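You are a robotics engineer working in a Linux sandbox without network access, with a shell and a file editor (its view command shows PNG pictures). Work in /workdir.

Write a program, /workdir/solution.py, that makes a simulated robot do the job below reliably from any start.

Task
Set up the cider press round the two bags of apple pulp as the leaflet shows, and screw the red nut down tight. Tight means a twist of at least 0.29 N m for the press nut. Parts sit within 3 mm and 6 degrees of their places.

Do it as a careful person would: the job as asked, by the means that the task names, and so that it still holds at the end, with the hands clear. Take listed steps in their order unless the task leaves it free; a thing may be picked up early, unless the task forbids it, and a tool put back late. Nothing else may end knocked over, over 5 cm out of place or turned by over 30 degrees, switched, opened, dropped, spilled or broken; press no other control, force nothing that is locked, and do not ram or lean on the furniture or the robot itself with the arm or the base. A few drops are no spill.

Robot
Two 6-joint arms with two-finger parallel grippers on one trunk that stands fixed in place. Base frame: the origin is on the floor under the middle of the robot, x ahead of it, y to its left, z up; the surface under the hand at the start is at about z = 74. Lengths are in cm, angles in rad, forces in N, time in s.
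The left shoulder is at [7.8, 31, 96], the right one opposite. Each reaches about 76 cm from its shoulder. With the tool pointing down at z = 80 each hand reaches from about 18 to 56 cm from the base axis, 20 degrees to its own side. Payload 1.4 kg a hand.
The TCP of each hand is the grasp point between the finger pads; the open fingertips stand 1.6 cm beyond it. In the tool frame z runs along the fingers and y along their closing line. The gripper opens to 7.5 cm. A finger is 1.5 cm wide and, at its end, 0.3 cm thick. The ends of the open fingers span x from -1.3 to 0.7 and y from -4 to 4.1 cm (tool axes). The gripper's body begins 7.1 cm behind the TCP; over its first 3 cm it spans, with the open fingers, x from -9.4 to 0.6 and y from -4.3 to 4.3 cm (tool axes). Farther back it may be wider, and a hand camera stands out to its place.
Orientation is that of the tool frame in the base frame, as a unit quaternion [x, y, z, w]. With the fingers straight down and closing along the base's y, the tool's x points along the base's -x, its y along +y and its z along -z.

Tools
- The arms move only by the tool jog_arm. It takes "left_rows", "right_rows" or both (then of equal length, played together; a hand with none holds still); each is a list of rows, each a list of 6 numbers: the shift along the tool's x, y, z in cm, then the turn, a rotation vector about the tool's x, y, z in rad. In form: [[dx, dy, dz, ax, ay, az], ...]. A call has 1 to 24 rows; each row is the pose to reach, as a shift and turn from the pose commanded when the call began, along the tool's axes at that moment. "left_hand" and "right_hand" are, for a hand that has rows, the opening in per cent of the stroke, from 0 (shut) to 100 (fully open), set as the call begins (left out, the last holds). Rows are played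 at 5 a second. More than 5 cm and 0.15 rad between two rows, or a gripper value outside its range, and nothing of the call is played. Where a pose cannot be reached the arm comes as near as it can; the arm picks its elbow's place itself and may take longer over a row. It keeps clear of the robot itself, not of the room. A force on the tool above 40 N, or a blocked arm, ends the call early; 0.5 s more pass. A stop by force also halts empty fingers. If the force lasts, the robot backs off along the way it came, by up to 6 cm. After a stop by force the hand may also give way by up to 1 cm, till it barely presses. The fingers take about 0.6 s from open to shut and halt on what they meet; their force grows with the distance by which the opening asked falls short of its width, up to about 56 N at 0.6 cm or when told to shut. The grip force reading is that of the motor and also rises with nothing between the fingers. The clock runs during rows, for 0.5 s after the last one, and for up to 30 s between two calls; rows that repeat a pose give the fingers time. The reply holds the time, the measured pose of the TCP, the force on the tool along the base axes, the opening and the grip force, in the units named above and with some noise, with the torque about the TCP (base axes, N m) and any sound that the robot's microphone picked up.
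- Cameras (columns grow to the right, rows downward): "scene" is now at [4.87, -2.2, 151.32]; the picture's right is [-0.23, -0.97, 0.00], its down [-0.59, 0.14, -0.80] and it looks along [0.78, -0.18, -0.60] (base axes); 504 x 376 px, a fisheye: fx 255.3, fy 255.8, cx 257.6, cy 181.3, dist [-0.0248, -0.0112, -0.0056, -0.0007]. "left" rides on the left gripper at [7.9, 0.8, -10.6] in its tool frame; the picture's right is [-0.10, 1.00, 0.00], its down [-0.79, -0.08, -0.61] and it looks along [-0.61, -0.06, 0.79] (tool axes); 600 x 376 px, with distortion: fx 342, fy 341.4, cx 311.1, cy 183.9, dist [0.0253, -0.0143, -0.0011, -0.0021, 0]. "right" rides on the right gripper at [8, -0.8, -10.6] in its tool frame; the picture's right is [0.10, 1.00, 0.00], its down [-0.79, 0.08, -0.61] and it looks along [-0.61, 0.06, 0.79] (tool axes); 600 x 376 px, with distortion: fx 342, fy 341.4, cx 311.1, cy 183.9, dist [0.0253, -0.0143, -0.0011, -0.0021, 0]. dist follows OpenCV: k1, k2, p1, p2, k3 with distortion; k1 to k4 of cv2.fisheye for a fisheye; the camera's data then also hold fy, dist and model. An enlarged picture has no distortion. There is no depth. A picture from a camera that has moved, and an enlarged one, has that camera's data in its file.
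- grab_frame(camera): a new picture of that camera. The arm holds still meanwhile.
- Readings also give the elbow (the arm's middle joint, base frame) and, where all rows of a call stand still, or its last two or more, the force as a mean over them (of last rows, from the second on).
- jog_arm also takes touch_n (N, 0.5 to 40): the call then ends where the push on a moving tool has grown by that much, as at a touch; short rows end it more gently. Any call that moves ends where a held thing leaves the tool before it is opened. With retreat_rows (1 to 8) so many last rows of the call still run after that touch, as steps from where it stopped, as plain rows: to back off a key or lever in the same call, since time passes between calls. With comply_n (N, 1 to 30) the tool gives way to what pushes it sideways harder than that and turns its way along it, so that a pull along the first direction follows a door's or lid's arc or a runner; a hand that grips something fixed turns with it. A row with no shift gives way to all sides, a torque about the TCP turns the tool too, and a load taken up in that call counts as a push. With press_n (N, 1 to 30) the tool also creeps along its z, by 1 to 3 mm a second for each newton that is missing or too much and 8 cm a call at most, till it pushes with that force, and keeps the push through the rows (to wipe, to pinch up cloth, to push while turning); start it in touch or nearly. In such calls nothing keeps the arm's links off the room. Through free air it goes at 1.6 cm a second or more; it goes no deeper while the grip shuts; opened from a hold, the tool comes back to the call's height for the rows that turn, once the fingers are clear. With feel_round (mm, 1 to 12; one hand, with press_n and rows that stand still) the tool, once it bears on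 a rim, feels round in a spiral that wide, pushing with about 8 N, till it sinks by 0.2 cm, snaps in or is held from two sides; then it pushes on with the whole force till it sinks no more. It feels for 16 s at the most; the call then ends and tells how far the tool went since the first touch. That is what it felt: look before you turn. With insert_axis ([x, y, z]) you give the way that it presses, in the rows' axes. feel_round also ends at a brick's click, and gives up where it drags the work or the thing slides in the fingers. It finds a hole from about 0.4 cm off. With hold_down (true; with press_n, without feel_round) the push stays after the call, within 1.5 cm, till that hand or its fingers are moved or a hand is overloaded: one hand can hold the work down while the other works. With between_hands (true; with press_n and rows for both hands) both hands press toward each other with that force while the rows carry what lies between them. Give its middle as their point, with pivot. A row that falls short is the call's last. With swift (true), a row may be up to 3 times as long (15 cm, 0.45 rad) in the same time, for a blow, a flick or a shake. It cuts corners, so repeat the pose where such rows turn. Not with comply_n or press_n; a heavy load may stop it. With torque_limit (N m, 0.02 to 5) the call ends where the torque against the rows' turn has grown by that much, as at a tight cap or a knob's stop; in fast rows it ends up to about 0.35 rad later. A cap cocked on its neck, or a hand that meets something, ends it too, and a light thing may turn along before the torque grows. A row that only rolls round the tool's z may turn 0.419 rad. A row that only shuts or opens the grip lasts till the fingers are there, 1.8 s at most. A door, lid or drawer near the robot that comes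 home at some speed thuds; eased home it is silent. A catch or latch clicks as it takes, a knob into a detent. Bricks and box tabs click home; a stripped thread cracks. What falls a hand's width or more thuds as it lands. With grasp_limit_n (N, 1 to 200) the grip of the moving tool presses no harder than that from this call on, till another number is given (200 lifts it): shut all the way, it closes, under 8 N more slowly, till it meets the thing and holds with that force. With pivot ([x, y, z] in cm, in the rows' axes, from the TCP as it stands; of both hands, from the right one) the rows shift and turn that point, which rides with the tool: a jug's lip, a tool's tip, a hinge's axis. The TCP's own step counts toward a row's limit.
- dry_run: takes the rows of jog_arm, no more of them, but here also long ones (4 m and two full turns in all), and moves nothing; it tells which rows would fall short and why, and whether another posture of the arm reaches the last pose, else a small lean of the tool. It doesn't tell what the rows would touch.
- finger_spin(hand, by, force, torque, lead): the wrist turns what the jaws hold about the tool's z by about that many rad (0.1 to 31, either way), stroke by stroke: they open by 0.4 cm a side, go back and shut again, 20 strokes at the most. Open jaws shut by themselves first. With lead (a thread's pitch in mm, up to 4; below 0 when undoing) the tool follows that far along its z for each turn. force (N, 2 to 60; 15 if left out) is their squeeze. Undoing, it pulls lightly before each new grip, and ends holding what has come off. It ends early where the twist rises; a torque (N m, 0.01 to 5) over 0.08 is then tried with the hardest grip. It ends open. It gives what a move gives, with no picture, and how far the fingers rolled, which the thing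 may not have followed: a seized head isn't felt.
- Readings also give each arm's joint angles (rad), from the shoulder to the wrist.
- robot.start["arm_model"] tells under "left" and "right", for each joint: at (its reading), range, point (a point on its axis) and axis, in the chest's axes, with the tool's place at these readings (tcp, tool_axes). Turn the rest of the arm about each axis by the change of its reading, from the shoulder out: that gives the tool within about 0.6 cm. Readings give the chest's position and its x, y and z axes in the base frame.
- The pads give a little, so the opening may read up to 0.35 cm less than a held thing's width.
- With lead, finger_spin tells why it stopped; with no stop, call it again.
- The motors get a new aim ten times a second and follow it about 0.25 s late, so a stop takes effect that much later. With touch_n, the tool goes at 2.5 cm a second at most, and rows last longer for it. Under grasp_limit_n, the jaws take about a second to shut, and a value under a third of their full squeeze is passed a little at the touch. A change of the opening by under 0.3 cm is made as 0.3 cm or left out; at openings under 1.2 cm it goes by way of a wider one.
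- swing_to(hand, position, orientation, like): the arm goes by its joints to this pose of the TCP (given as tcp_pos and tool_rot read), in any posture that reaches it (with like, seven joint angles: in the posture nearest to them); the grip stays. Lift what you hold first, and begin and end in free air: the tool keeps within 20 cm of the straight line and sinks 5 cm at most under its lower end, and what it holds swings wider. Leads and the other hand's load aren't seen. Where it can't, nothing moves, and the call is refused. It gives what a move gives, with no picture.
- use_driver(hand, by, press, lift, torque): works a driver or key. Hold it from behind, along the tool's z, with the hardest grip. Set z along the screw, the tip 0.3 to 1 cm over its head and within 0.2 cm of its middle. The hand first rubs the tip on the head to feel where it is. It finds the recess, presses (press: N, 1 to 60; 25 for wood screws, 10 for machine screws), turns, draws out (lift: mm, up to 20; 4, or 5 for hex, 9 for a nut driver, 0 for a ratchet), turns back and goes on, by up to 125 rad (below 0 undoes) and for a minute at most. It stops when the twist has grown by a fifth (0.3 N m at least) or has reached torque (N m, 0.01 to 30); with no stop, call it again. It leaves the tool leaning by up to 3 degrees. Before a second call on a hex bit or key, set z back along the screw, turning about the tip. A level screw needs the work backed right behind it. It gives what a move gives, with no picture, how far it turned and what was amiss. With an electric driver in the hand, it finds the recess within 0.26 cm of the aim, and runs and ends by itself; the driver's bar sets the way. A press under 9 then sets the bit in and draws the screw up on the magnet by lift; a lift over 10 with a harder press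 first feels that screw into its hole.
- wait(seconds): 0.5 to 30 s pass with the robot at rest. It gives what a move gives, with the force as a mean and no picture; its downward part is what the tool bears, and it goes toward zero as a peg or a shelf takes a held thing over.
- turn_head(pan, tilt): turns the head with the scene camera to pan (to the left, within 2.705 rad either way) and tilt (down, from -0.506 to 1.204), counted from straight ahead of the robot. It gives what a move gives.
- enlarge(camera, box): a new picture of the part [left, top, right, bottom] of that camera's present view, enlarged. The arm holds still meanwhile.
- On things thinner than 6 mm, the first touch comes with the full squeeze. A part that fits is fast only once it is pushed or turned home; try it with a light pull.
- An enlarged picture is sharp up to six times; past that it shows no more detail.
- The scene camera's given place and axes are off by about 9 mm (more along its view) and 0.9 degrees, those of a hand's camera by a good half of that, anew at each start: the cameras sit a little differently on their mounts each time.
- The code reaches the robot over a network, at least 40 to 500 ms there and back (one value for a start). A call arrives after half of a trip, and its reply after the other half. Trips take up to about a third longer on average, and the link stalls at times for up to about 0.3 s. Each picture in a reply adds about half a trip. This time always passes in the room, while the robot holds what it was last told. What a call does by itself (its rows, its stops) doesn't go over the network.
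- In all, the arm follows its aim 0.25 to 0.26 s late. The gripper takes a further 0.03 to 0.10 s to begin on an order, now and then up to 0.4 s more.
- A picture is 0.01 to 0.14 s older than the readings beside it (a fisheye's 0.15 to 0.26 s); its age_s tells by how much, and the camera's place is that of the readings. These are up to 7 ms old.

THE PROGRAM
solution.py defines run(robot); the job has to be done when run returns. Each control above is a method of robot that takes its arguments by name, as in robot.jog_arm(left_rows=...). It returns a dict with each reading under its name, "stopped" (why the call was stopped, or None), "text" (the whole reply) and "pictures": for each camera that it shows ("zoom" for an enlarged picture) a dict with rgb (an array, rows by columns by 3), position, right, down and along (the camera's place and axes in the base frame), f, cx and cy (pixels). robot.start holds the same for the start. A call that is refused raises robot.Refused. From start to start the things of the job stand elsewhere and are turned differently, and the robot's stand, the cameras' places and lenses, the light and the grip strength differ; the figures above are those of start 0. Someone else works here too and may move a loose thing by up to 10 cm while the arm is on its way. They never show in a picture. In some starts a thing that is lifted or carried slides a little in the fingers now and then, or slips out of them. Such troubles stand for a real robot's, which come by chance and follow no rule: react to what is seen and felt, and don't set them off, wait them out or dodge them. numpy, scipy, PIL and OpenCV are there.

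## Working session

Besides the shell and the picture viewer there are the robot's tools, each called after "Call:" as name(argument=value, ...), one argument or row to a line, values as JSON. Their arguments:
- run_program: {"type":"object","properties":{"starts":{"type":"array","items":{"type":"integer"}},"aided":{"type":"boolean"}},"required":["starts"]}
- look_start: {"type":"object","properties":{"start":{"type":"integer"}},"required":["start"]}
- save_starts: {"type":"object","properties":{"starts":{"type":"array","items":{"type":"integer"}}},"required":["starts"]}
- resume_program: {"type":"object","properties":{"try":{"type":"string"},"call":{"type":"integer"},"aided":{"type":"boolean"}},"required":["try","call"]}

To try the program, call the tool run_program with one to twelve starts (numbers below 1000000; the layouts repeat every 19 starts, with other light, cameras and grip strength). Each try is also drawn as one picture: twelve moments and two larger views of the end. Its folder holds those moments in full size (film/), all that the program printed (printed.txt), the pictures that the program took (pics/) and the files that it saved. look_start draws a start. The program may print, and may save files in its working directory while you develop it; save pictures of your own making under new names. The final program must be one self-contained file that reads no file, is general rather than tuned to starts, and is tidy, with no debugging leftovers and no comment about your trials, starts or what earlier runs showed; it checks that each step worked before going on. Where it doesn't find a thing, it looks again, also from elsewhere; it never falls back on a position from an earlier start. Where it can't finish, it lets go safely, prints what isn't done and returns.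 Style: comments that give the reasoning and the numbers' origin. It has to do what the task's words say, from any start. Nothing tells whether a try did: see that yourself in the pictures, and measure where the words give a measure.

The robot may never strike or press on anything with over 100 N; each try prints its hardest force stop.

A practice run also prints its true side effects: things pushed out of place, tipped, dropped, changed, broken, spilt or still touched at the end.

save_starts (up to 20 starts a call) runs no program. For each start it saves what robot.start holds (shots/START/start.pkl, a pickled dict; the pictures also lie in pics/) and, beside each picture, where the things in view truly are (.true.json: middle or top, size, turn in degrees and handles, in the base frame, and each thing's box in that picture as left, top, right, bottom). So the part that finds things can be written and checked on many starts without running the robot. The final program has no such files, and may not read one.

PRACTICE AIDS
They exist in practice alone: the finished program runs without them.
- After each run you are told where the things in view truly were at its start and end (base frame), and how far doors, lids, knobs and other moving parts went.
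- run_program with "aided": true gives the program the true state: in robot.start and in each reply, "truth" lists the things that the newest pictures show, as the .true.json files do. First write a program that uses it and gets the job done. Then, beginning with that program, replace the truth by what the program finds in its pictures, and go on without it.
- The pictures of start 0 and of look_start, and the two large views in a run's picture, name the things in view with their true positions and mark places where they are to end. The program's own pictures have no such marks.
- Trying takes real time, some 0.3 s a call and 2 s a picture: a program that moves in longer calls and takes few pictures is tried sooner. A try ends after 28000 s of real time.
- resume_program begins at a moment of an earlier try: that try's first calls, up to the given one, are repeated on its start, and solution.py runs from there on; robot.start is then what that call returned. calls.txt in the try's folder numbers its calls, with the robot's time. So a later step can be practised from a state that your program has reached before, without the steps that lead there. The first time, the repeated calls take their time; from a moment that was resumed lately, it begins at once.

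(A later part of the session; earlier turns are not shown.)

```bash
cd /workdir && cat src/c_parts.py src/d_survey.py
```

```text
# --------------------------------------------------------------------------
# The parts of the press. Their sizes are fitted to enlarged pictures of them;
# each part's origin is the middle of its box, with z up as it sits in the press.
# --------------------------------------------------------------------------

TABLE = 74.0            # the table's top
TRAY = TABLE + 0.4      # the floor of the trays
PAN_FLOOR = 3.3         # heights in the pan's frame: origin on the table under the spindle,
SLOT_TOP = 4.82         # y towards the tab
SPINDLE_TOP = 19.7
THREAD_START = 18.95     # where the nut's underside comes to rest before it is turned
SLOT_RING = 7.12        # the middle of the slots, from the spindle


def pan_shape():
    s = Shape(0.4)
    s.cylinder(11.2, 0, PAN_FLOOR - 0.02, rims=()).cylinder(11.23, PAN_FLOOR, 5.09, bore=10.89, rims=())
    s.arc(11.23, 5.09, 1)
    s.arc(10.89, 5.09, 1, -1)
    s.shade = 1
    for k in range(10):
        frame = flat(yaw=rad(36 * k))
        for y in (SLOT_RING - 0.8, SLOT_RING + 0.8):
            s.box((-1.7, y - 0.13, PAN_FLOOR), (1.7, y + 0.13, SLOT_TOP), frame=frame, edges=None)
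            for side in (-1, 1):    # blur makes a bright wall look a little thicker than it is
                s.line((-1.7, y + side * 0.17, SLOT_TOP), (1.7, y + side * 0.17, SLOT_TOP),
                       EZ, side * EY, frame=frame)
        s.box((-0.35, 6.83, PAN_FLOOR), (0.35, 8.16, SLOT_TOP), frame=flat(yaw=rad(36 * k + 18)), edges="top")
    s.shade = 0
    s.cylinder(0.7, PAN_FLOOR, SPINDLE_TOP - 0.4, rims=(-1,))
    s.cylinder(0.56, SPINDLE_TOP - 0.4, SPINDLE_TOP, rims=(1,))
    s.box((-2.22, 11.1, 4.5), (2.22, 13.05, 4.9), edges="top")
    s.cylinder(0.65, 11.2, 13.0, frame=pose(rot(np.pi / 2 * EX), (0, 0, 3.94)), rims=(1,))
    return s.finish(21)


def bag_shape():
    """A round cushion, cut flat 1 cm from its axis and domed above and below."""
    rings = []
    for z, r, chord in ((0, 4.2, 2.2), (0.45, 5.62, 1.12), (1.45, 5.82, 1.0),
                        (5.0, 5.85, 0.98), (6.2, 5.7, 1.13), (6.5, 4.2, 2.2)):
        a = np.linspace(np.arcsin(chord / r), np.pi - np.arcsin(chord / r), 13)
        rings.append(np.c_[0.985 * r * np.cos(a), r * np.sin(a) - 3.4, np.full(13, z - 3.25)])
    return Shape(0.4).loft(rings).hull(rings).finish(7.5)


def hoop_shape():
    s = Shape(0.4)
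    s.cylinder(8.45, 0.6, 0.9, bore=6.89, rims=(1,)).cylinder(8.45, -0.9, 0.9, bore=8.1, rims=())
    s.arc(8.45, -0.9, -1)
    return s.finish(8.6)


def board_shape():
    s = Shape().half_disc(6.26, 0.9, -0.75, 0.75, frame=shift(y=-3.55))
    return s.box((-0.81, -1.7, 0.75), (0.81, 1.72, 2.55), 0.08).finish(7)


def nut_shape():
    s = Shape(0.2).cylinder(1.66, -1.38, 1.38, bore=0.755)
    for side in (-1, 1):
        s.cylinder(0.545, 1.6, 4.95, radius=0.2, frame=pose(rot(side * np.pi / 2 * EY), 0.52 * EZ), rims=(1,))
    return s.finish(5.2)


def box_shape(size, radius=0.0, bore=None):
    half = np.array(size) / 2
    return Shape().box(-half, half, radius, bore).finish(np.linalg.norm(half))


def surface_points(shape, spacing=0.45):
    """Points on a shape's edges, about evenly spread: they stand for it in clearance tests."""
    E = shape.edges
    points = E[:, :3] + unit(E[:, 6:9] + E[:, 9:12]) * E[:, 12:13]
    return points[np.unique(np.rint(points / spacing), axis=0, return_index=True)[1]]


PAD = np.array([-0.3, 0.0, 0.9])    # the middle of the finger pads, in the tool's frame


def pinches(width, axis, sites, frames=(np.eye(4),)):
    """Grips that close along an axis of the part: the tool's pose on it, the width, and a cost.

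    sites: where the pads' middle may lie, each with its cost. The fingers may come from all round.
    """
    grips = []
    for frame, (*site, cost), y, angle in itertools.product(frames, sites, (axis, -axis), rad(np.arange(0, 360, 12))):
        z = rot(angle * axis) @ -(EZ if abs(axis[2]) < 0.5 else EX)
        grips.append((frame @ pose(np.c_[np.cross(y, z), y, z], site) @ shift(*-PAD), width, cost))
    return grips


def ring(step):
    return [turned(about_z=angle) for angle in np.arange(0, 360, step)]


class Kind:
    """What is known of one sort of part.

    colour: which of a view's colour masks its pixels pass.
    rests: the ways it can lie, the usual one first, each with the angle after which it looks the same again.
    alike: the turns that leave it as it is.
    uneven: by how much (cm) its true outline may stray from the shape's.
    hollow: whether one looks through it at its middle.
    sunk: the level up to which a holder may hide it while it stands.
    """

    def __init__(self, name, count, shape, colour, rests, alike=(np.eye(4),), grips=(),
                 uneven=0.0, hollow=False, sunk=None):
        self.name, self.count, self.shape, self.colour = name, count, shape, colour
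        self.rests = [(shift(z=height) @ turned(*turn), period) for turn, height, period in rests]
        self.alike, self.uneven, self.hollow, self.sunk = np.array(alike), uneven, hollow, sunk
        self.points = surface_points(shape)
        if grips:
            self.grips, self.widths, self.costs = map(np.array, zip(*grips))


UPRIGHT, ON_FRONT, ON_SIDE, UPSIDE_DOWN = (0, 0, 0), (90, 0, 0), (0, 90, 0), (180, 0, 0)
BOX_TURNS = [np.eye(4), turned(180, 0, 0), turned(0, 180, 0), turned(0, 0, 180)]
BOTH_ENDS = [np.eye(4), turned(0, 0, 180)]

PAN = Kind("pan", 1, pan_shape(), "red", [], hollow=True,
           grips=[grip for grip in pinches(0.34, EY, [(0, 11.06, 4.75, 0)], ring(9)) if grip[0][2, 2] < -0.7])
BAG = Kind("bag", 2, bag_shape(), "cloth", [(UPRIGHT, 3.25, 360), (ON_FRONT, 2.4, 180)],
           [np.eye(4), turned(0, 180, 0)], uneven=0.1,
           grips=[grip for x, width in ((0, 4.85), (1.2, 4.8), (2.2, 4.6), (3.0, 4.3), (3.6, 3.95))
                  for grip in pinches(width, EY, [(side * x, width / 2 - 2.4, z, 0.5 * x + 0.4 * z)
                                                  for side in {1, -1 if x else 1} for z in (0.9, 1.6)],
                                      [np.eye(4), turned(0, 180, 0)])])
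STAVE = Kind("stave", 10, box_shape((3.45, 1.2, 9.0), 0.15), "oak",
             [(UPRIGHT, 4.5, 180), (ON_FRONT, 0.6, 180), (ON_SIDE, 1.725, 180)], BOX_TURNS,
             pinches(1.2, EY, [(0, 0, 3.2, 0), (-0.8, 0, 3.6, 0.5), (0.8, 0, 3.6, 0.5)], BOX_TURNS[:2])
             + pinches(3.45, EX, [(0, 0, 3.4, 1.0), (0, 0, 3.9, 1.5), (0, 0.35, 2.8, 2), (0, -0.35, 2.8, 2),
                                  (0, 0.55, 4.0, 2.5), (0, -0.55, 4.0, 2.5)],
                       BOX_TURNS[:2]),
             sunk=TRAY + 1.4)
HOOP = Kind("hoop", 1, hoop_shape(), "grey", [(UPRIGHT, 0.9, 1)], ring(20),
            pinches(1.56, EY, [(0, 7.67, 0.9, 0)], ring(20)), hollow=True)
BOARD = Kind("half board", 2, board_shape(), "pale", [(UPRIGHT, 0.75, 360)],
             grips=pinches(1.62, EX, [(0, 0, 1.85, 0), (0, -0.9, 1.85, 0.4), (0, 0.9, 1.85, 0.6),
                                      (0, 0, 2.2, 1.0), (0, -0.8, 2.2, 1.2)])
             + pinches(3.42, EY, [(0, 0, 1.85, 0.8)]))
BLOCK = Kind("block", 2, box_shape((2.4, 8.57, 3.0), 0.08), "oak",
             [(UPRIGHT, 1.5, 180), (ON_SIDE, 1.2, 180)], BOX_TURNS,
             pinches(2.4, EX, [(0, y, z, 0.2 * y + z - 0.4) for y in (0, 2, 3.3) for z in (0.4, 1.1)], BOX_TURNS)
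             + pinches(3.0, EZ, [(0, y, 0, 1.0) for y in (-3, 0, 3)]))
CROSS = Kind("drilled block", 1, box_shape((10.4, 4.04, 2.15), bore=0.785), "pale",
             [(UPRIGHT, 1.075, 180), (ON_FRONT, 2.02, 180)], BOX_TURNS,
             pinches(4.04, EY, [(x, 0, 0.15, 0.3 * x) for x in (0, 2.2, 4.0)], BOX_TURNS)
             + pinches(2.15, EZ, [(x, 0, 0, 1.0) for x in (-3, 3)]), hollow=True)
WASHER = Kind("washer", 1, Shape(0.2).cylinder(1.98, -0.465, 0.465, bore=0.78).finish(2.1), "grey",
              [(UPRIGHT, 0.465, 1)], ring(20), pinches(3.96, EY, [(0, 0, 0.45, 0), (0, 0, 0.6, 0.5)], ring(20)[:9]),
              hollow=True)
NUT = Kind("nut", 1, nut_shape(), "red", [(UPRIGHT, 1.38, 180)], BOTH_ENDS,
           [(turned(about_z=skew) @ T, width, abs(skew) / 30) for skew in (0, -15, 15, -28, 28)
            for T, width, _ in pinches(3.32, EY, [(0, 0, 0.2, 0)])], hollow=True)
KINDS = (HOOP, BAG, BOARD, CROSS, BLOCK, STAVE, NUT, WASHER)


class Place:
    """Where a part is to go, in the frame of `base`.

    way_in: offsets in the place's own axes, by which the part comes to stand just over its seat.
    led: whether a slot or the spindle leads it from there on.
    drop: how far over its seat it is let go. Pressed down, the soft arm would slide it aside.
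    graze: by how much the fingers may come closer to the press than is usual.
    turns: the turns of the part that will do.
    """

    def __init__(self, kind, T, way_in, base=None, led=False, drop=0.0, graze=0.0, turns=None):
        self.kind, self.T, self.way_in, self.base = kind, T, way_in, base
        self.led, self.drop, self.graze = led, drop, graze
        self.turns = kind.alike if turns is None else np.array(turns)
        self.thing = None
        self.leeway = 0.3 if led or kind is HOOP else 0.18     # what is led can't be off by more than its play

    @property
    def world(self):
        return self.T if self.base is None else self.base.world @ self.T

    def error(self, thing):
        """How far (cm) and by what angle a thing is off this place; its height is known to 1 mm only."""
        offset = inv(self.world) @ thing.world
        angle = tilt_of(offset) if len(self.turns) > 4 else gap(self.turns, offset)[1].min()
        return np.linalg.norm(np.r_[offset[:2, 3], max(abs(offset[2, 3]) - 0.1, 0)]), angle

    def filled(self):
        if self.thing is None or self.kind is NUT:      # the nut has a way to go yet
            return self.thing is not None
        distance, angle = self.error(self.thing)
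        return distance < self.leeway and angle < rad(4.5)


def leaflet_steps(pan):
    """The leaflet's steps 2 to 10, each a list of places; step 1 is the pan itself.

    Each part stands on the one before it, so the heights add up from the pan's floor.
    """
    bags, boards, blocks, cross, washer = PAN_FLOOR + np.cumsum([0.03, 6.51, 1.53, 3.06, 2.22])

    def places(kind, angles, x, y, z, *way_in, **options):
        return [Place(kind, turned(about_z=angle) @ shift(x, y, z), way_in, pan, **options) for angle in angles]

    def on_spindle(kind, foot, **options):
        rise = SPINDLE_TOP - foot
        return places(kind, [0], 0, 0, foot + kind.rests[0][0][2, 3], (0, 0, rise + 1.5), (0, 0, rise + 0.4),
                      led=True, **options)

    def staves(first):
        rise = SLOT_TOP - PAN_FLOOR
        return places(STAVE, first + 36 * np.arange(5), 0, SLOT_RING, PAN_FLOOR + 4.5,
                      (0, 2.0, rise + 1.8), (0, 0, rise + 0.45), led=True)

    return [places(BAG, (0, 180), 0, 3.4, bags + 3.25, (0, 1.5, 3.8), (0, 0, 2.2), drop=0.22),
            staves(0), staves(180),
            # The inner finger would land on a stave and tip it, so the hoop is let go as its skirt gets round them.
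            places(HOOP, [0], 0, 0, PAN_FLOOR + 8.45, (0, 0, 10.8), (0, 0, 2.1), drop=1.1),
            # Behind the spindle, a board can only be reached with the spindle between the fingers.
            places(BOARD, (0, 180), 0, 3.54, boards + 0.75, (0, 1.5, 4.6), (0, 0, 3.3), drop=0.25, graze=0.3),
            places(BLOCK, (0, 180), 2.8, 0, blocks + 1.5, (0.7, 0, 3.4), (0, 0, 2.0), drop=0.22, graze=0.2),
            on_spindle(CROSS, cross, drop=0.25), on_spindle(WASHER, washer, drop=0.25),
            on_spindle(NUT, THREAD_START, turns=ring(20))]


# --------------------------------------------------------------------------
# Finding the things on the table
# --------------------------------------------------------------------------

def fisheye_box(picture, low, high):
    """The box in a fisheye picture whose enlargement shows these tangents of the viewing angles."""
    ab = np.dstack(np.meshgrid(*np.linspace(low, high, 5).T))
    r = np.maximum(np.linalg.norm(ab, axis=-1, keepdims=True), 1e-9)
    bent = np.arctan(r) * np.polyval(np.r_[picture["dist"][::-1], 1], np.arctan(r) ** 2)
    uv = ab * bent / r * [picture["f"], picture["fy"]] + [picture["cx"], picture["cy"]]
    box = [uv[:, 0, 0].max(), uv[0, :, 1].max(), uv[:, -1, 0].min(), uv[-1, :, 1].min()]
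    return np.clip(np.rint(box), 0, picture["rgb"].shape[1::-1] * 2).astype(int).tolist()


def stitch(tiles, low, high, f=1120.0):
    """One picture from several enlargements; they share their axes, so each is only scaled and shifted."""
    size = tuple(np.rint(f * np.subtract(high, low)).astype(int))
    centre = -f * np.array(low)
    total = np.zeros(size[::-1] + (4,), np.float32)
    for tile in tiles:
        scale = f / tile["f"]
        M = np.c_[scale * np.eye(2), centre - scale * np.array([tile["cx"], tile["cy"]])]
        # Weights that fade towards each tile's border leave no seams.
        fade = np.outer(*(np.minimum(np.arange(n) + 1, n - np.arange(n)) for n in tile["rgb"].shape[:2]))
        weight = cv2.warpAffine(fade.astype(np.float32), M, size)[..., None] + 1e-6
        rgb = cv2.warpAffine(tile["rgb"], M, size, flags=cv2.INTER_CUBIC, borderMode=cv2.BORDER_REPLICATE)
        total += weight * np.dstack([rgb, np.ones_like(weight)])
    rgb = np.rint(total[..., :3] / total[..., 3:]).astype(np.uint8)
    return dict(tiles[0], rgb=rgb, f=f, fy=f, cx=centre[0], cy=centre[1])


SURE = 0.6      # a quality that chance fits to clutter or to the leaflet's drawings don't reach
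LIKELY = 0.44   # and one that they seldom do
WORK_AREA = np.array([[16.0, -62.0], [86.0, 62.0]])     # as much of the table as the arms can reach


def scan(view, kind, rest, period, area, level, most):
    """Slides a part's outline over the table in every turn; returns the poses that fit best."""
    step, cells = 0.32, 44                      # patches of 14 cm: the part looks alike all over one
    patches = np.ceil((area[1] - area[0]) / (step * cells)).astype(int)
    offsets = (np.indices((cells, cells)).reshape(2, -1).T - (cells - 1) / 2) * step
    camera, colour = view.camera.world, view.colours[kind.colour]
    moved = (offsets @ camera[:2, :3]).astype(np.float32)
    # Turns lie so close that no point of the outline is more than about 0.3 cm off.
    width = np.linalg.norm(apply(rest, kind.points)[:, :2], axis=1).max()
    yaws = np.arange(0, rad(period), max(0.6 / width, rad(7.2)))
    best, best_yaw = np.zeros((2,) + tuple(patches * cells))
    node = Node(np.eye(4), kind=kind)
    for i, j in np.ndindex(*patches):
        middle = area[0] + (np.array([i, j]) * cells + (cells - 1) / 2) * step
        tops = view.project(np.c_[middle + offsets, np.full(len(offsets), level + rest[2, 3])])
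        likely = np.flatnonzero(view.inside(tops) & (colour[view.pixel(tops)] | kind.hollow))
        if not len(likely):
            continue
        scores = np.zeros((len(yaws), cells * cells))
< truncated lines 282-289 >
..., (20, 80)):     # most places are given up early
                normals = outline.normals[order[first:last]].astype(np.float32)
                p = points[first:last] + moved[alive, None]
                uv = view.in_picture(p)
                near = 1 / (1 + (view.edge_distance(uv, normals) / slack) ** 2)
                if first:
                    near *= plain(view, uv, normals, slack, colour, excused[first:last])
                score[alive] += near.sum(1)
                alive = alive[score[alive] > 0.27 * last]
            score /= len(order)
        patch = np.s_[i * cells:(i + 1) * cells, j * cells:(j + 1) * cells]
        best[patch] = scores.max(0).reshape(cells, cells)
        best_yaw[patch] = yaws[scores.argmax(0)].reshape(cells, cells)
    peaks = np.argwhere((best == cv2.dilate(best, np.ones((5, 5)))) & (best > 0.25))
    peaks = peaks[np.argsort(-best[tuple(peaks.T)])][:most]
    return [flat(*(area[0] + peak * step), level, best_yaw[tuple(peak)]) @ rest for peak in peaks]


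def crowded(outline, slack):
    """Which samples have another edge of their own part close inside them."""
    inner = outline.uv - 2.2 * slack * outline.normals
    offsets = outline.uv[None] - inner[:, None]
    beside = np.abs(dot(offsets, outline.normals[:, None])) < 1.5 * slack
    alike = np.abs(outline.normals @ outline.normals.T) > 0.9
    return (beside & alike & (np.linalg.norm(offsets, axis=-1) < 3 * slack)).any(1)


def plain(view, uv, normals, slack, colour, excused):
    """Just inside a true outline lies the part's colour, and no second edge; in clutter, edges are everywhere."""
    inner = uv - 2.2 * slack * normals
    clear = np.clip(view.edge_distance(inner, normals) / (1.5 * slack), 0.85 * excused, 1)
    return (0.3 + 0.7 * colour[view.pixel(inner)]) * (0.2 + 0.8 * clear)


def quality(outline, claimed=None):
    """How well a part explains the picture, from 0 to 1; edges claimed by other parts don't count."""
    view, normals = outline.view, outline.normals
    colour = view.colours[outline.body.kind.colour]
    weights = outline.found() * plain(view, outline.uv, normals, 2.2, colour, crowded(outline, 2.2))
    if claimed is not None:
        weights *= claimed.ravel()[view.pixel(outline.uv)] == 0
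    # Shares are taken in the best and the worst direction, so that long parallel edges alone don't pass.
    # The few extra samples in the divisor count against a part of which little shows.
    worst, best = np.sort(np.linalg.eigvals(np.linalg.solve(
        normals.T @ normals + 3 * np.eye(2), normals.T @ (normals * weights[:, None]))).real)
    fit = 0.7 * worst + 0.3 * best
    return fit * distinctness(outline) if fit > 0.3 else 0.7 * fit


def distinctness(outline):
    """A part differs from what is behind it, unlike a plank; and its faces are blank, unlike the leaflet."""
    view, uv, normals = outline.view, outline.uv, outline.normals
    step = np.linalg.norm(sample(view.channels, uv + 3.5 * normals) - sample(view.channels, uv - 3.5 * normals), axis=1)
    contrast = np.minimum(step, 1)[outline.silhouette].sum() / max(outline.silhouette.sum(), 1)
    inner = uv[::2, None] + np.linspace(0.2, 0.8, 4)[:, None] * (np.roll(uv, len(uv) // 3, 0) - uv)[::2, None]
    inner = inner.reshape(-1, 2)
    inner = inner[np.linalg.norm(inner[:, None] - uv, axis=-1).min(1) > 4]
    inner = inner[view.first_hit(view.rays(inner), outline.blockers)[1] == outline.blockers.index(outline.body)]
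    marked = view.ridge.ravel()[view.pixel(inner[:, None] + np.indices((3, 3)).reshape(2, -1).T - 1)].any(1)
    return contrast * (1 - 2 * np.clip(marked.sum() / (len(marked) + 5) - 0.1, 0, 0.4))


def claim(outline, claimed):
    for uv, normal in zip(*(a[outline.found()] for a in (outline.uv, outline.normals))):
        ends = np.rint(uv + np.outer([-2.5, 2.5], normal[::-1] * [1, -1])).astype(int)
        cv2.line(claimed, ends[0], ends[1], 1, 3)


def overlap(a, b):
    """How deep two parts reach into each other."""
    T = inv(a.world) @ b.world
    if np.linalg.norm(T[:3, 3]) > a.shape.reach + b.shape.reach:
        return 0.0
    # Points drawn in by a fifth also tell when two outlines coincide.
    return -min(one.shape.distance(apply(X, other.kind.points * scale)).min()
                for one, other, X in ((a, b, T), (b, a, inv(T)))
                for scale in ((1,) if other.kind.hollow else (1, 0.8, 0.3)))


def settle(view, node, others, prior):
    """Fits a part to a view, with the others in the way; returns its outline."""
    mean = node.T
    search([Outline(view, node, others + [node])], node, prior, tries=300)
    outline = Outline(view, node, others + [node])
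    refine([outline], {node: prior}, {node: mean}, (2.0, 1.5, 1.0))
    return outline


def best_turn(view, node, others, prior):
    """A narrow part looks much alike over a range of turns: tries several, and keeps the closest fit."""
    fits, start = [], node.T
    for turn in rad([0, -12, 12, -25, 25, -40, 40]):
        node.T = pose(rot(turn * EZ) @ start[:3, :3], start[:3, 3])
        outline = settle(view, node, others, prior)
        if len(outline.index):
            offset, weight = outline.match(1.0)
            fits.append((((weight > 0) / (1 + (offset / 0.7) ** 2) - 0.45).sum(), node.T))
    node.T = max(fits, key=lambda fit: fit[0])[1] if fits else start
    return Outline(view, node, others + [node])


class Finder:
    """Looks in a view for the parts that aren't among the known bodies.

    phantoms: poses at which a hand has looked for a part in vain. fallen: whether lying or leaning parts count too.
    """

    def __init__(self, view, known, phantoms, fallen=False):
        self.view, self.known, self.phantoms, self.fallen = view, list(known), phantoms, fallen
        self.claimed = np.zeros(view.size[::-1], np.uint8)
        for body in known:
            claim(Outline(view, body, known), self.claimed)
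        self.trials = []
        for kind in KINDS:
            for rest, period in kind.rests[:None if fallen else 1] * (self.missing(kind) > 0):
                for T in scan(view, kind, rest, period, WORK_AREA, TRAY, 24 + 3 * self.missing(kind)):
                    node = Node(T, kind=kind)
                    self.judge(settle(view, node, known, self.prior(node)))
                    if kind is STAVE and 0.25 < node.quality < 0.7:
                        self.judge(best_turn(view, node, known, self.prior(node)))
                    if node.quality > 0.2 and all(overlap(node, body) < 0.3 for body in known):
                        self.trials.append(node)

    def missing(self, kind):
        return kind.count - sum(body.kind is kind for body in self.known)

    def judge(self, outline):
        node = outline.body
        node.quality = quality(outline, self.claimed) * 0.85 ** sum(gap(node.T, T)[0] < 1.5 for T in self.phantoms)

    def prior(self, node):
        lean = 8 if self.fallen else 0
        return spread((0.3, 0.3, 1.0 if self.fallen else 0.0), (lean, lean, 6), node.T)

    def accept(self, least, plausible=lambda node: True):
        """Takes the trials that are good enough, the best first."""
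        view, found = self.view, []
        trials = list(filter(plausible, self.trials))
        while trials and max(node.quality for node in trials) > least:
            best = max(trials, key=lambda node: node.quality)
            found.append(best)
            self.known.append(best)
            claim(Outline(view, best, self.known), self.claimed)
            trials = [node for node in trials if self.missing(node.kind) and overlap(node, best) < 0.3]
            for node in trials:     # those near it are judged anew, as it may hide some of them
                if gap(node.T, best.T)[0] < 12:
                    outline = Outline(view, node, self.known + [node])
                    refine([outline], {node: self.prior(node)}, windows=(1.5, 1.0))
                    self.judge(outline)
        self.trials = trials
        for node in found:
            if node.kind is STAVE:
                best_turn(view, node, [body for body in self.known if body is not node], self.prior(node))
            # It may stand on a tray or beside one, and so lie nearer or farther along the line of sight.
            sight = node.T[:3, :3].T @ unit(node.T[:3, 3] - view.camera.world[:3, 3])
            lean = 5 if self.fallen else 0.3
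            node.doubt = np.c_[spread((0.15, 0.15, 0.05), (lean, lean, 4), node.T), 0.4 * np.r_[sight, 0, 0, 0]]
        return found


def face_pan(view, pan, others):
    """The ten slots look alike, so only the tab and the spout tell which way the pan faces."""
    start, counts = pan.T, []
    for T in ring(36):
        pan.T = start @ T
        outline = Outline(view, pan, list(others) + [pan])
        counts.append((outline.found() & (np.abs(PAN.shape.edges[outline.index, 1]) > 11.4)).sum())
    counts[0] += 3      # a draw leaves it as it was
    pan.T = start @ ring(36)[np.argmax(counts)]


def find_pan(view, pan, others, level_camera):
    """Moves the pan, with what is in it, to the largest red patch; tells whether its outline fits there."""
    red = view.colours["red"].reshape(view.size[::-1]).astype(np.uint8)
    count, labels, stats, _ = cv2.connectedComponentsWithStats(cv2.morphologyEx(red, cv2.MORPH_CLOSE, np.ones((15, 15))))
    if count < 2:
        return False
    uv = np.argwhere(labels == 1 + stats[1:, cv2.CC_STAT_AREA].argmax())[::7, ::-1]
    ground = view.on_level(uv.astype(float), TABLE + 4.5)[:, :2]
    middle = (ground.min(0) + ground.max(0)) / 2
    poses = scan(view, PAN, np.eye(4), 36, middle + [[-7], [7]], TABLE, 1)
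    if not poses:
        return False
    pan.T = poses[0]
    bodies = list(others) + [pan]
    # With the camera not yet levelled, the pan seems tilted, and nearer or farther than it is.
    sight = pan.T[:3, :3].T @ unit(pan.T[:3, 3] - view.camera.world[:3, 3])
    loose = np.c_[spread((0.3, 0.3, 0), (1, 1, 3)), 1.5 * np.r_[sight, 0, 0, 0]]
    prior = loose if level_camera else spread((0.3, 0.3, 0), (0, 0, 3))
    fits = []
    for turn in rad([0, -12, 12]):
        pan.T = poses[0] @ flat(yaw=turn)
        for scale in (1, 0.3):
            search([Outline(view, pan, bodies)], pan, scale * prior)
        outline = Outline(view, pan, bodies)
        refine([outline], {pan: prior})
        fits.append((agreement([outline])[0], pan.T))
    pan.T = max(fits, key=lambda fit: fit[0])[1]
    face_pan(view, pan, others)
    outline = Outline(view, pan, bodies)
    refine([outline], {pan: prior})
    if agreement([outline])[0] < 0.55:
        return False
    if level_camera:
        eye = view.camera.T[:3, 3]
        upright = pose(rot(np.cross(pan.T[:3, 2], EZ)))
        C = shift(*eye) @ upright @ shift(*-eye)
        C = shift(z=TABLE - (C @ pan.T)[2, 3]) @ C
        view.camera.T, pan.T = C @ view.camera.T, C @ pan.T
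    return True


def find_fence(view, pan, things):
    """The foot of what stands behind the work, the leaflet above all, as a row of posts.

    It is whatever isn't wood and hangs together with the picture's upper edge.
    """
    other = (~view.colours["wood"]).reshape(view.size[::-1]).astype(np.uint8)
    other = cv2.morphologyEx(other, cv2.MORPH_CLOSE, np.ones((5, 5)))
    other[int(view.project(pan.T[None, :3, 3])[0, 1]):] = 0      # what is nearer than the pan doesn't count
    for thing in [pan] + things:    # the parts and the tray round them are no part of it
        for uv in view.project(apply(thing.world, thing.kind.points[::5])):
            cv2.circle(other, np.rint(uv).astype(int), 45, 0, -1)
    labels = cv2.connectedComponents(cv2.morphologyEx(other, cv2.MORPH_OPEN, np.ones((13, 13))))[1]
    uv = np.argwhere(np.isin(labels, labels[0]) & (labels > 0))[::3, ::-1]
    feet, fence = view.on_level(uv.astype(float), TABLE), Shape()
    for y in np.arange(-75, 30, 3.0):
        x = feet[np.abs(feet[:, 1] - y) < 1.5, 0].min(initial=95)
        fence.box((x, y - 1.5, TABLE), (x + 40, y + 1.5, TABLE + 8), edges=None)
        fence.box((x + 1.5, y - 1.5, TABLE), (x + 40, y + 1.5, TABLE + 27), edges=None)    # it leans back
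    return Node(np.eye(4), shape=fence.finish(200))


def table_edge(view, pan, farthest):
    """The x of the table's front edge: the first line nearer than `farthest` that crosses the lane between the trays."""
    xs, ys = np.arange(farthest, farthest - 9, -0.1), pan.T[1, 3] + np.arange(-10, 10, 0.2)
    uv = view.project(np.stack(np.broadcast_arrays(xs[:, None], ys, TABLE), -1))
    lines = (view.edge_distance(uv, np.array([0.0, 1.0])) < 2.5).mean(1) > 0.7
    return xs[lines.argmax()] if lines.any() else farthest - 2


class Ground:
    """Where the table or a tray is bare, within an area that is known to be table."""

    CELL = 0.5

    def __init__(self, view, bodies, area):
        self.low = area[0]
        self.cells = np.dstack(np.meshgrid(*(np.arange(a, b, self.CELL) for a, b in area.T), indexing="ij"))
        wood = cv2.medianBlur(view.colours["table"].reshape(view.size[::-1]).astype(np.uint8), 7).ravel() > 0
        # A tray's floor is plain; its rim and its holders show edges.
        smooth = cv2.dilate(view.ridge.astype(np.uint8), np.ones((7, 7))).ravel() == 0
        self.bare = {}
        for level, mask in ((TRAY, smooth & ~view.colours["wood"]), (TABLE, wood)):
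            points = self.points(level)
            uv = view.project(points)
            seen = view.inside(uv) & (view.first_hit(points - view.camera.world[:3, 3], bodies)[1] < 0)
            self.bare[level] = seen & mask[view.pixel(uv)]

    def points(self, level):
        return np.dstack([self.cells, np.full(self.cells.shape[:2], level)]).reshape(-1, 3)

    def spots(self, thing):
        """The poses in which a thing would stand on bare ground with 0.6 cm to spare."""
        rest, period = thing.kind.rests[0]
        foot = apply(rest, thing.kind.points)[:, :2]
        foot = np.r_[foot[ConvexHull(foot).vertices], foot[::5] * 0.6, foot[::9]]
        xy = self.cells[::2, ::2].reshape(-1, 2)
        # The ground that it covers now is bare too once it is lifted, unless it stands in a holder.
        own = thing.shape.distance(apply(inv(thing.world), self.points(TRAY + 1))) < 0.9
        own &= thing.parent is None and not thing.kind.sunk
        found = []
        for level, bare in self.bare.items():
            bare = (bare | (own & (level == TRAY))).reshape(self.cells.shape[:2])
            room = cv2.distanceTransform(np.pad(bare, 1).astype(np.uint8), cv2.DIST_L2, 5) * self.CELL
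            for yaw in rad(np.arange(0, period, 15)):
                index = np.rint((xy[:, None] + foot @ rot(yaw * EZ)[:2, :2].T - self.low) / self.CELL).astype(int) + 1
                index = index.clip(0, np.array(room.shape) - 1)
                fits = xy[room[index[..., 0], index[..., 1]].min(1) > 0.6 + self.CELL / 2]
                found.append(pose(rot(yaw * EZ), np.c_[fits, np.full(len(fits), level)]) @ rest)
        return np.concatenate(found)
```

```bash
cd /workdir && sed -n 55,68p src/d_survey.py; cat src/e_arm.py
```

```text
        if not len(likely):
            continue
        scores = np.zeros((len(yaws), cells * cells))
        for yaw, score in zip(yaws, scores):
            node.T = flat(*middle, level, yaw) @ rest
            outline = Outline(view, node, [node], clip=False)
            order = np.random.default_rng(0).permutation(len(outline.index))[:80]
            points = apply(inv(camera), outline.points[order]).astype(np.float32)
            slack = np.float32(0.22 * view.f[0] / max(points[:, 2].mean(), 5))
            alive, excused = likely, crowded(outline, slack)[order]
            for first, last in ((0, 7), (7, 20), (20, 80)):     # most places are given up early
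                normals = outline.normals[order[first:last]].astype(np.float32)
                p = points[first:last] + moved[alive, None]
                uv = view.in_picture(p)


# --------------------------------------------------------------------------
# The arms. Link lengths and joint ranges are those of robot.start["arm_model"];
# the gripper's form is fitted to pictures of it.
# --------------------------------------------------------------------------

LINKS = np.array([26.4, 25.22, 7.4])        # upper arm, forearm, wrist
ELBOW_BEND = 0.2403                         # the elbow's reading with the arm straight
WRIST_POINT = np.array([-4.4, 0, -16.62])   # where the last two axes meet, in the tool's frame
DOWN = np.diag([-1.0, 1.0, -1.0])
# The elbow stays bent: in a straighter arm the force reckoned from the motors runs wild.
RANGES = np.array([[-2.58, 3.02], [-1.536, 2.059], [0.58, 3.054], [-1.536, 1.536], [0.035, 3.107], [-2.059, 2.059]])
STROKE = 7.5

# A finger's sections from the tip back: z, the far and the near x, the inner face's y at both, the outer y
FINGER = np.array([[1.59, -0.44, 0.61, 0.0, 0.0, 0.267], [0.4, -1.54, 0.61, 0.0, 0.0, 0.479],
                   [-1.1, -2.91, 0.61, 0.084, 0.03, 0.745], [-2.6, -4.25, 0.61, 0.174, 0.047, 1.35],
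                   [-4.1, -6.45, 0.61, 0.44, 0.13, 2.01], [-5.3, -9.3, 0.78, 0.2, 0.22, 2.29]])


def finger_shape(side):
    s = Shape(0.15)
    z, far, near, inner_far, inner_near, outer = FINGER.T
    rings = np.transpose([[far, side * inner_far, z], [near, side * inner_near, z],
                          [near, side * outer, z], [far, side * outer, z]], (2, 0, 1))
    for a, b in zip(rings, rings[1:]):
        s.hull([a, b])
        back, flank = unit(np.cross(EY, b[0] - a[0])), unit(np.cross(EX, b[2] - a[2]))
        s.line(a[0], b[0], -side * EY, back * np.sign(back[2]))
        s.line(a[1], b[1], -side * EY, EX, crease=False)
        s.line(a[2], b[2], flank * np.sign(side * flank[1]), EX, crease=False)
    s.line(*rings[0, :2], -side * EY, EZ)
    s.line(*rings[0, 1:3], EX, EZ)
    return s.hull(list(itertools.product((-9.4, 0.7), (0.2 * side, 2.4 * side), (-5.3, -7.1)))).finish(13)


def finger_balls():
    """Balls (x, y, z, radius) that fill a finger."""
    balls = []
    for z in np.r_[1.45:-2.7:-0.55, -3.2:-6.5:-1.0]:
        _, far, near, inner, _, outer = (np.interp(-z, -FINGER[:, 0], column) for column in FINGER.T)
        r = (outer - inner) / 2
        xs = np.linspace(far + 0.6 * r, near - 0.8 * r, int((near - far) / max(0.55, 1.3 * r)) + 2)
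        balls += [(x, inner + r, z, r + 0.05 * (1.45 - z)) for x in xs]     # more margin away from the tip
    return np.array(balls)


FINGER_SHAPES = {side: finger_shape(side) for side in (1, -1)}
PALM_SHAPE = Shape().box((-9.4, -4.3, -8.7), (0.7, 4.3, -6.2), edges=None).finish(14)
# What else of the hand may hide things from the scene camera: the motor, the camera's stalk, and the camera
WRIST_SHAPE = Shape().box((-8.5, -3.6, -21), (-0.5, 3.6, -8.7), edges=None).box((-1, -2, -13), (7, 2, -11.4), edges=None) \
    .box((6.2, -2.8, -14.7), (11.6, 2.8, -9.3), edges=None).finish(24)
FINGER_BALLS = finger_balls()
CAMERA_BALL = (8.9, 0, -12.0, 2.9)
# Palm, motor, camera stalk and camera, each with about 0.5 cm of margin
BODY_BALLS = np.array([(x, y, -7.5, 1.9) for x in np.linspace(-8.4, -0.4, 6) for y in np.linspace(-3.2, 3.2, 5)]
                      + [(-4.4, 0, z, 3.5) for z in (-10.5, -13)] + [(-8.4, y, -9.7, 1.9) for y in (-2.5, 0, 2.5)]
                      + [(x, y, -12.2, 1.1) for x in np.arange(-0.5, 7, 1.2) for y in (-1, 1)] + [CAMERA_BALL])


def gripper_balls(width):
    finger = FINGER_BALLS + [0, width / 2, 0, 0]
    return np.vstack([finger, finger * [1, -1, 1, 1], BODY_BALLS])


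def shoulder(side):
    return np.array([6.0, 30.0 * side, 96.0])


def arm_points(side, q):
    """The elbow, the forearm's end and the wrist point."""
    slopes = np.cumsum(q[..., 1:4] + [0, -ELBOW_BEND, ELBOW_BEND], axis=-1)[..., None]
    points = 2 * EX + np.cumsum(LINKS[:, None] * (np.sin(slopes) * EX + np.cos(slopes) * EZ), axis=-2)
    return apply(pose(rot(-side * q[..., :1] * EZ), shoulder(side)), points)


def forward(side, q):
    """The tool's pose for joint angles (the six real ones of the seven that are read)."""
    R = rot(-side * q[..., :1] * EZ) @ rot((q[..., 1:4].sum(-1, keepdims=True) - np.pi) * EY) \
        @ rot(side * (q[..., 4:5] - np.pi / 2) * EX) @ DOWN @ rot(-side * q[..., 5:] * EZ)
    return pose(R, arm_points(side, q)[..., 2, :] - R @ WRIST_POINT)


def inverse(side, T):
    """Joint angles for a tool pose; out of reach, the elbow comes out straight, and so out of range."""
    wrist = T[..., :3, 3] + T[..., :3, :3] @ WRIST_POINT - shoulder(side)
    azimuth = np.arctan2(wrist[..., 1], wrist[..., 0])
    R = rot(-azimuth[..., None] * EZ) @ T[..., :3, :3]
    slope = np.arctan2(R[..., 0, 2], R[..., 2, 2]) % (2 * np.pi)
    ahead = np.sin(slope)[..., None] * R[..., 2, :] - np.cos(slope)[..., None] * R[..., 0, :]
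    r = np.hypot(wrist[..., 0], wrist[..., 1]) - 2 - LINKS[2] * np.sin(slope)
    z = wrist[..., 2] - LINKS[2] * np.cos(slope)
    upper, fore = LINKS[:2]
    bend = np.arccos(((r * r + z * z - upper ** 2 - fore ** 2) / (2 * upper * fore)).clip(-1, 1))
    lift = np.arctan2(r, z) - np.arctan2(fore * np.sin(bend), upper + fore * np.cos(bend))
    return np.stack([-side * azimuth, lift, bend + ELBOW_BEND, slope - lift - bend - ELBOW_BEND,
                     np.pi / 2 + side * np.arcsin(R[..., 1, 2].clip(-1, 1)),
                     -side * np.arctan2(ahead[..., 1], -ahead[..., 0])], -1)


def slack(side, q, width):
    """How far (rad) the nearest joint is from the end of its range, or the hand from the robot's keep-clear zone.

    The zone and the balls that stay out of it are fitted to the answers of dry_run, to about 0.4 cm.
    15 cm count as 1 rad.
    """
    # x, y, z, radius, and the share of the opening by which the ball moves along y
    half = np.array([(0, -0.1, 0.6, 3.4, 0.5), (-0.5, 1.0, -5.5, 4.4, 0.5), (-6.1, -0.2, -6.0, 5.5, 0.5), (-9.7, 3.9, -9.3, 3.2, 0)])
    balls = np.vstack([half, half * [1, -1, 1, 1, -1], (9.1, 0.9 * side, -12.2, 3.9, 0)])
    x, y, z = np.moveaxis(apply(forward(side, q), balls[:, :3] + np.multiply.outer(width, np.outer(balls[:, 4], EY))), -1, 0)
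    plate = np.linalg.norm(np.maximum([x - 14, np.abs(y) - 42, z - 85.1], 0), axis=0)
    column = np.linalg.norm([x - 6, np.abs(y) - 30, np.maximum(z - 97.3, 0)], axis=0) - 3.7
    free = (np.minimum(plate, column) - balls[:, 3]).min(-1)
    return np.minimum(np.minimum(q - RANGES[:, 0], RANGES[:, 1] - q).min(-1), (free - 0.4) / 15)


def tool_pose(p, yaw=0.0, pitch=0.0, roll=0.0):
    """The fingers down, then rolled sideways, pitched forward and turned left (degrees)."""
    return shift(*p) @ turned(0, 0, yaw) @ turned(0, -pitch, 0) @ turned(roll, 0, 0) @ pose(DOWN)


class Trouble(Exception):
    """A step didn't go as it should."""


class Errors:
    """How the true tool differs from the one that is read; a Kalman filter learns it from pictures.

    The state: an offset for each joint, its sag for each cm of lever, the arm's pose
    in the scene camera's world, and a small rest that holds only near where it was seen.
    """

    SIGMAS = np.r_[0.02, 0.025, 0.03, 0.05, 0.05, 0.05, 0, 4e-4, 6e-4, 2e-3, 2e-3, 2e-3,
                   0.9, 0.9, 0.6, 0.006, 0.006, 0.016, 0.12, 0.12, 0.12, 0.004, 0.004, 0.004]
    MIDDLE = shift(40, 0, TABLE)

    def __init__(self, side):
        self.side, self.state, self.covariance = side, np.zeros(24), np.diag(self.SIGMAS ** 2)

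    def offsets(self, q, state):
        nudged = q[..., None, :] + 1e-3 * np.r_[np.zeros((1, 6)), np.eye(6)]
        heights = forward(self.side, nudged)[..., 2, :] @ [-3, 0, -9, 1]    # of the gripper's middle
        return state[..., :6] + state[..., 6:12] * (heights[..., 1:] - heights[..., :1]) / 1e-3

    def base(self, state):
        return self.MIDDLE @ from_row(state[..., 12:18]) @ inv(self.MIDDLE)

    def true_pose(self, q, state=None):
        state = self.state if state is None else state
        return self.base(state) @ forward(self.side, q + self.offsets(q, state)) @ from_row(state[..., 18:])

    def joints_for(self, T):
        """The readings at which the tool truly is at T."""
        q = inverse(self.side, inv(self.base(self.state)) @ T @ inv(from_row(self.state[18:])))
        return q - self.offsets(q, self.state)

    def fade(self, distance, angle):
        keep = np.r_[np.ones(18), np.full(6, np.exp(-distance / 20 - angle / 0.8))]
        self.state = self.state * keep
        self.covariance = self.covariance * np.outer(keep, keep) + np.diag((1 - keep ** 2) * self.SIGMAS ** 2)

    def prior(self, q):
        """The covariance of the tool's pose, and how that pose follows the state."""
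        J = to_row(inv(self.true_pose(q)) @ self.true_pose(q, self.state + 1e-5 * np.eye(24))).T / 1e-5
        return J @ self.covariance @ J.T + np.diag(np.r_[np.full(3, 0.03), np.full(3, 0.0015)] ** 2), J

    def learn(self, q, T, covariance):
        """Takes in a fit of the tool's pose that was made under this filter's prior."""
        before, J = self.prior(q)
        gain = self.covariance @ J.T @ np.linalg.inv(before)
        self.covariance = self.covariance - gain @ (before - covariance) @ gain.T
        expected, start = self.true_pose(q), self.state
        wanted = J @ gain @ to_row(inv(expected) @ T)
        self.state = start + gain @ to_row(inv(expected) @ T)
        # A large first step isn't quite linear; the rest of it is made up.
        self.state += gain @ (wanted - to_row(inv(expected) @ self.true_pose(q)))


class Arm:
    """One arm: where its hand truly is, and moves to true poses."""

    def __init__(self, robot, name):
        self.robot, self.name, self.side = robot, name, 1 if name == "left" else -1
        self.errors, self.hand, self.held = Errors(self.side), Node(np.eye(4)), None
        self.fingers = [Node(np.eye(4), self.hand, FINGER_SHAPES[side]) for side in (1, -1)]
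        self.parts = self.fingers + [Node(np.eye(4), self.hand, PALM_SHAPE)]
        self.read = None
        self.take_in(robot.start)
        self.mount = inv(self.read) @ camera_pose(robot.start["pictures"][name])    # as it is said to be
        self.camera = Node(self.mount, self.hand)
        self.aim = self.read            # the pose last commanded, from which rows count
        self.adrift = True              # whether that pose is only guessed, as at the start and after a stop
        self.trim = np.zeros(6)         # what the command is ahead by, against friction and load
        self.intent = None              # the pose at which it is about to take or to leave a part
        self.shunned = []               # such poses at which something went wrong
        self.rest = self.errors.joints_for(tool_pose((22, 47 * self.side, 100), yaw=45 * self.side))

    def take_in(self, reply):
        def reading(key):
            return np.array(reply[f"{self.name}_{key}"], float)

        read = pose(Rotation.from_quat(reading("tool_rot")).as_matrix(), reading("tcp_pos"))
        if self.read is not None:
            self.errors.fade(*gap(self.read, read))
        self.read, self.q, self.reply = read, inverse(self.side, read), reply
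        self.width, self.force, self.moment = float(reading("gripper_width")), reading("force"), reading("moment")
        self.hand.T = self.errors.true_pose(self.q)
        for finger, side in zip(self.fingers, (1, -1)):
            finger.T = shift(y=side * self.width / 2)

    def bulk(self):
        """The wrist and the links as bodies, roughly."""
        joints = np.vstack([shoulder(self.side), apply(self.errors.base(self.errors.state), arm_points(self.side, self.q))])
        bodies = [Node(self.hand.T, shape=WRIST_SHAPE)]
        for a, b in zip(joints, joints[1:]):
            z, length = unit(b - a), np.linalg.norm(b - a)
            x = unit(np.cross(z, [0.1, 1, 0]))
            bodies.append(Node(pose(np.c_[x, np.cross(z, x), z], a),
                               shape=Shape().cylinder(4.5, -3, length + 3, rims=()).finish(length + 6)))
        return bodies

    def leeway(self, T, width):
        return slack(self.side, self.errors.joints_for(T), width)

    def command(self, q):
        T = forward(self.side, q)
        return pose(rot(self.trim[3:]) @ T[..., :3, :3], T[..., :3, 3] + self.trim[:3])

    def jog(self, poses, opening=None, **options):
        """Plays commanded poses as rows. A stop is Trouble, unless the options ask for stops."""
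        if opening is not None:
            options[f"{self.name}_hand"] = float(np.clip(100 * opening / STROKE, 0, 100))
        rows = to_row(inv(self.aim) @ np.array(poses))
        self.take_in(self.robot.jog_arm(**{f"{self.name}_rows": rows.tolist()}, **options))
        stopped = self.reply["stopped"]
        if "out of reach" in self.reply["text"]:
            self.aim, self.adrift = self.read, True
            raise Trouble(f"the {self.name} arm fell short")
        self.aim, self.adrift = (self.read, True) if stopped else (poses[-1], self.adrift)
        if stopped and not {"touch_n", "torque_limit", "press_n"} & set(options):
            raise Trouble(f"the {self.name} arm was stopped: {stopped}")

    def follow(self, path, speed=3.0, opening=None, **options):
        """Goes through joint angles at up to `speed` cm a row, easing in and out so that the arm doesn't swing."""
        corners = np.vstack([inverse(self.side, self.untrimmed_aim()), path])
        along = np.linspace(0, len(corners) - 1, 24 * len(corners))
        dense = np.column_stack([np.interp(along, np.arange(len(corners)), joint) for joint in corners.T])
        T = forward(self.side, dense)
        distance, angle = gap(T[:-1], T[1:])
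        effort = np.r_[0, np.cumsum(np.maximum(distance / speed, angle / min(0.11, 0.06 * speed)) + 1e-9)]
        marks = np.linspace(0, effort[-1], int(effort[-1] / 17) + 2)
        for first, last in zip(marks, marks[1:]):
            count = int(last - first + min(5, 1.5 + 1.5 * np.sqrt((last - first) * speed)))
            pace = np.minimum(np.minimum(np.arange(count) + 0.5, count - np.arange(count) - 0.5), 4)
            at = first + (last - first) * np.cumsum(pace) / pace.sum()
            rows = self.command(np.column_stack([np.interp(at, effort, joint) for joint in dense.T]))
            self.jog(rows, opening, **options)
            opening = None
            if self.reply["stopped"]:
                break

    def swing_home(self):
        """Of all moves, only this one names its pose outright; so it makes the commanded pose known again."""
        home = forward(self.side, self.rest)
        self.take_in(self.robot.swing_to(hand=self.name, position=home[:3, 3].tolist(),
                                         orientation=Rotation.from_matrix(home[:3, :3]).as_quat().tolist(),
                                         like=self.reply[f"{self.name}_joint angles"]))
        self.aim, self.adrift, self.trim = home, False, np.zeros(6)

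    def untrimmed_aim(self):
        return pose(rot(-self.trim[3:]) @ self.aim[:3, :3], self.aim[:3, 3] - self.trim[:3])

    def move(self, T, speed=0.8):
        """A straight move to a true pose."""
        distance, angle = gap(self.hand.T, T)
        count = int(distance / 1.5 + angle / 0.1) + 1
        path = self.errors.joints_for(between(self.hand.T, T, (np.arange(count) + 1) / count))
        if slack(self.side, path, self.width).min() < -0.03:
            raise Trouble(f"the {self.name} arm can't reach there")
        self.follow(path, speed)

    def miss(self, T, point):
        """What the hand lacks to T: the shift of a point of it and the turn, along the world's axes."""
        return np.r_[(T - self.hand.T)[:3] @ np.r_[point, 1], rot_vector(T[:3, :3] @ self.hand.T[:3, :3].T)]

    def settle(self, T, within=0.1, point=PAD, tries=5):
        """Trims the command until a point of the hand is where it would be at T; heights count half."""
        for _ in range(tries):
            miss = self.miss(T, point)
            askew = np.linalg.norm(miss[3:]) > 0.017
            if np.linalg.norm(miss[:3] * [1, 1, 0.5]) < within and not askew:
                break
            self.trim += self.miss(T, np.zeros(3)) if askew else np.r_[miss[:3], 0, 0, 0]
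            self.trim = self.trim.clip(-np.repeat([2.0, 0.08], 3), np.repeat([2.0, 0.08], 3))
            self.follow([self.errors.joints_for(T)], 0.4)

    def grip(self, opening):
        self.jog([self.aim], opening)
```

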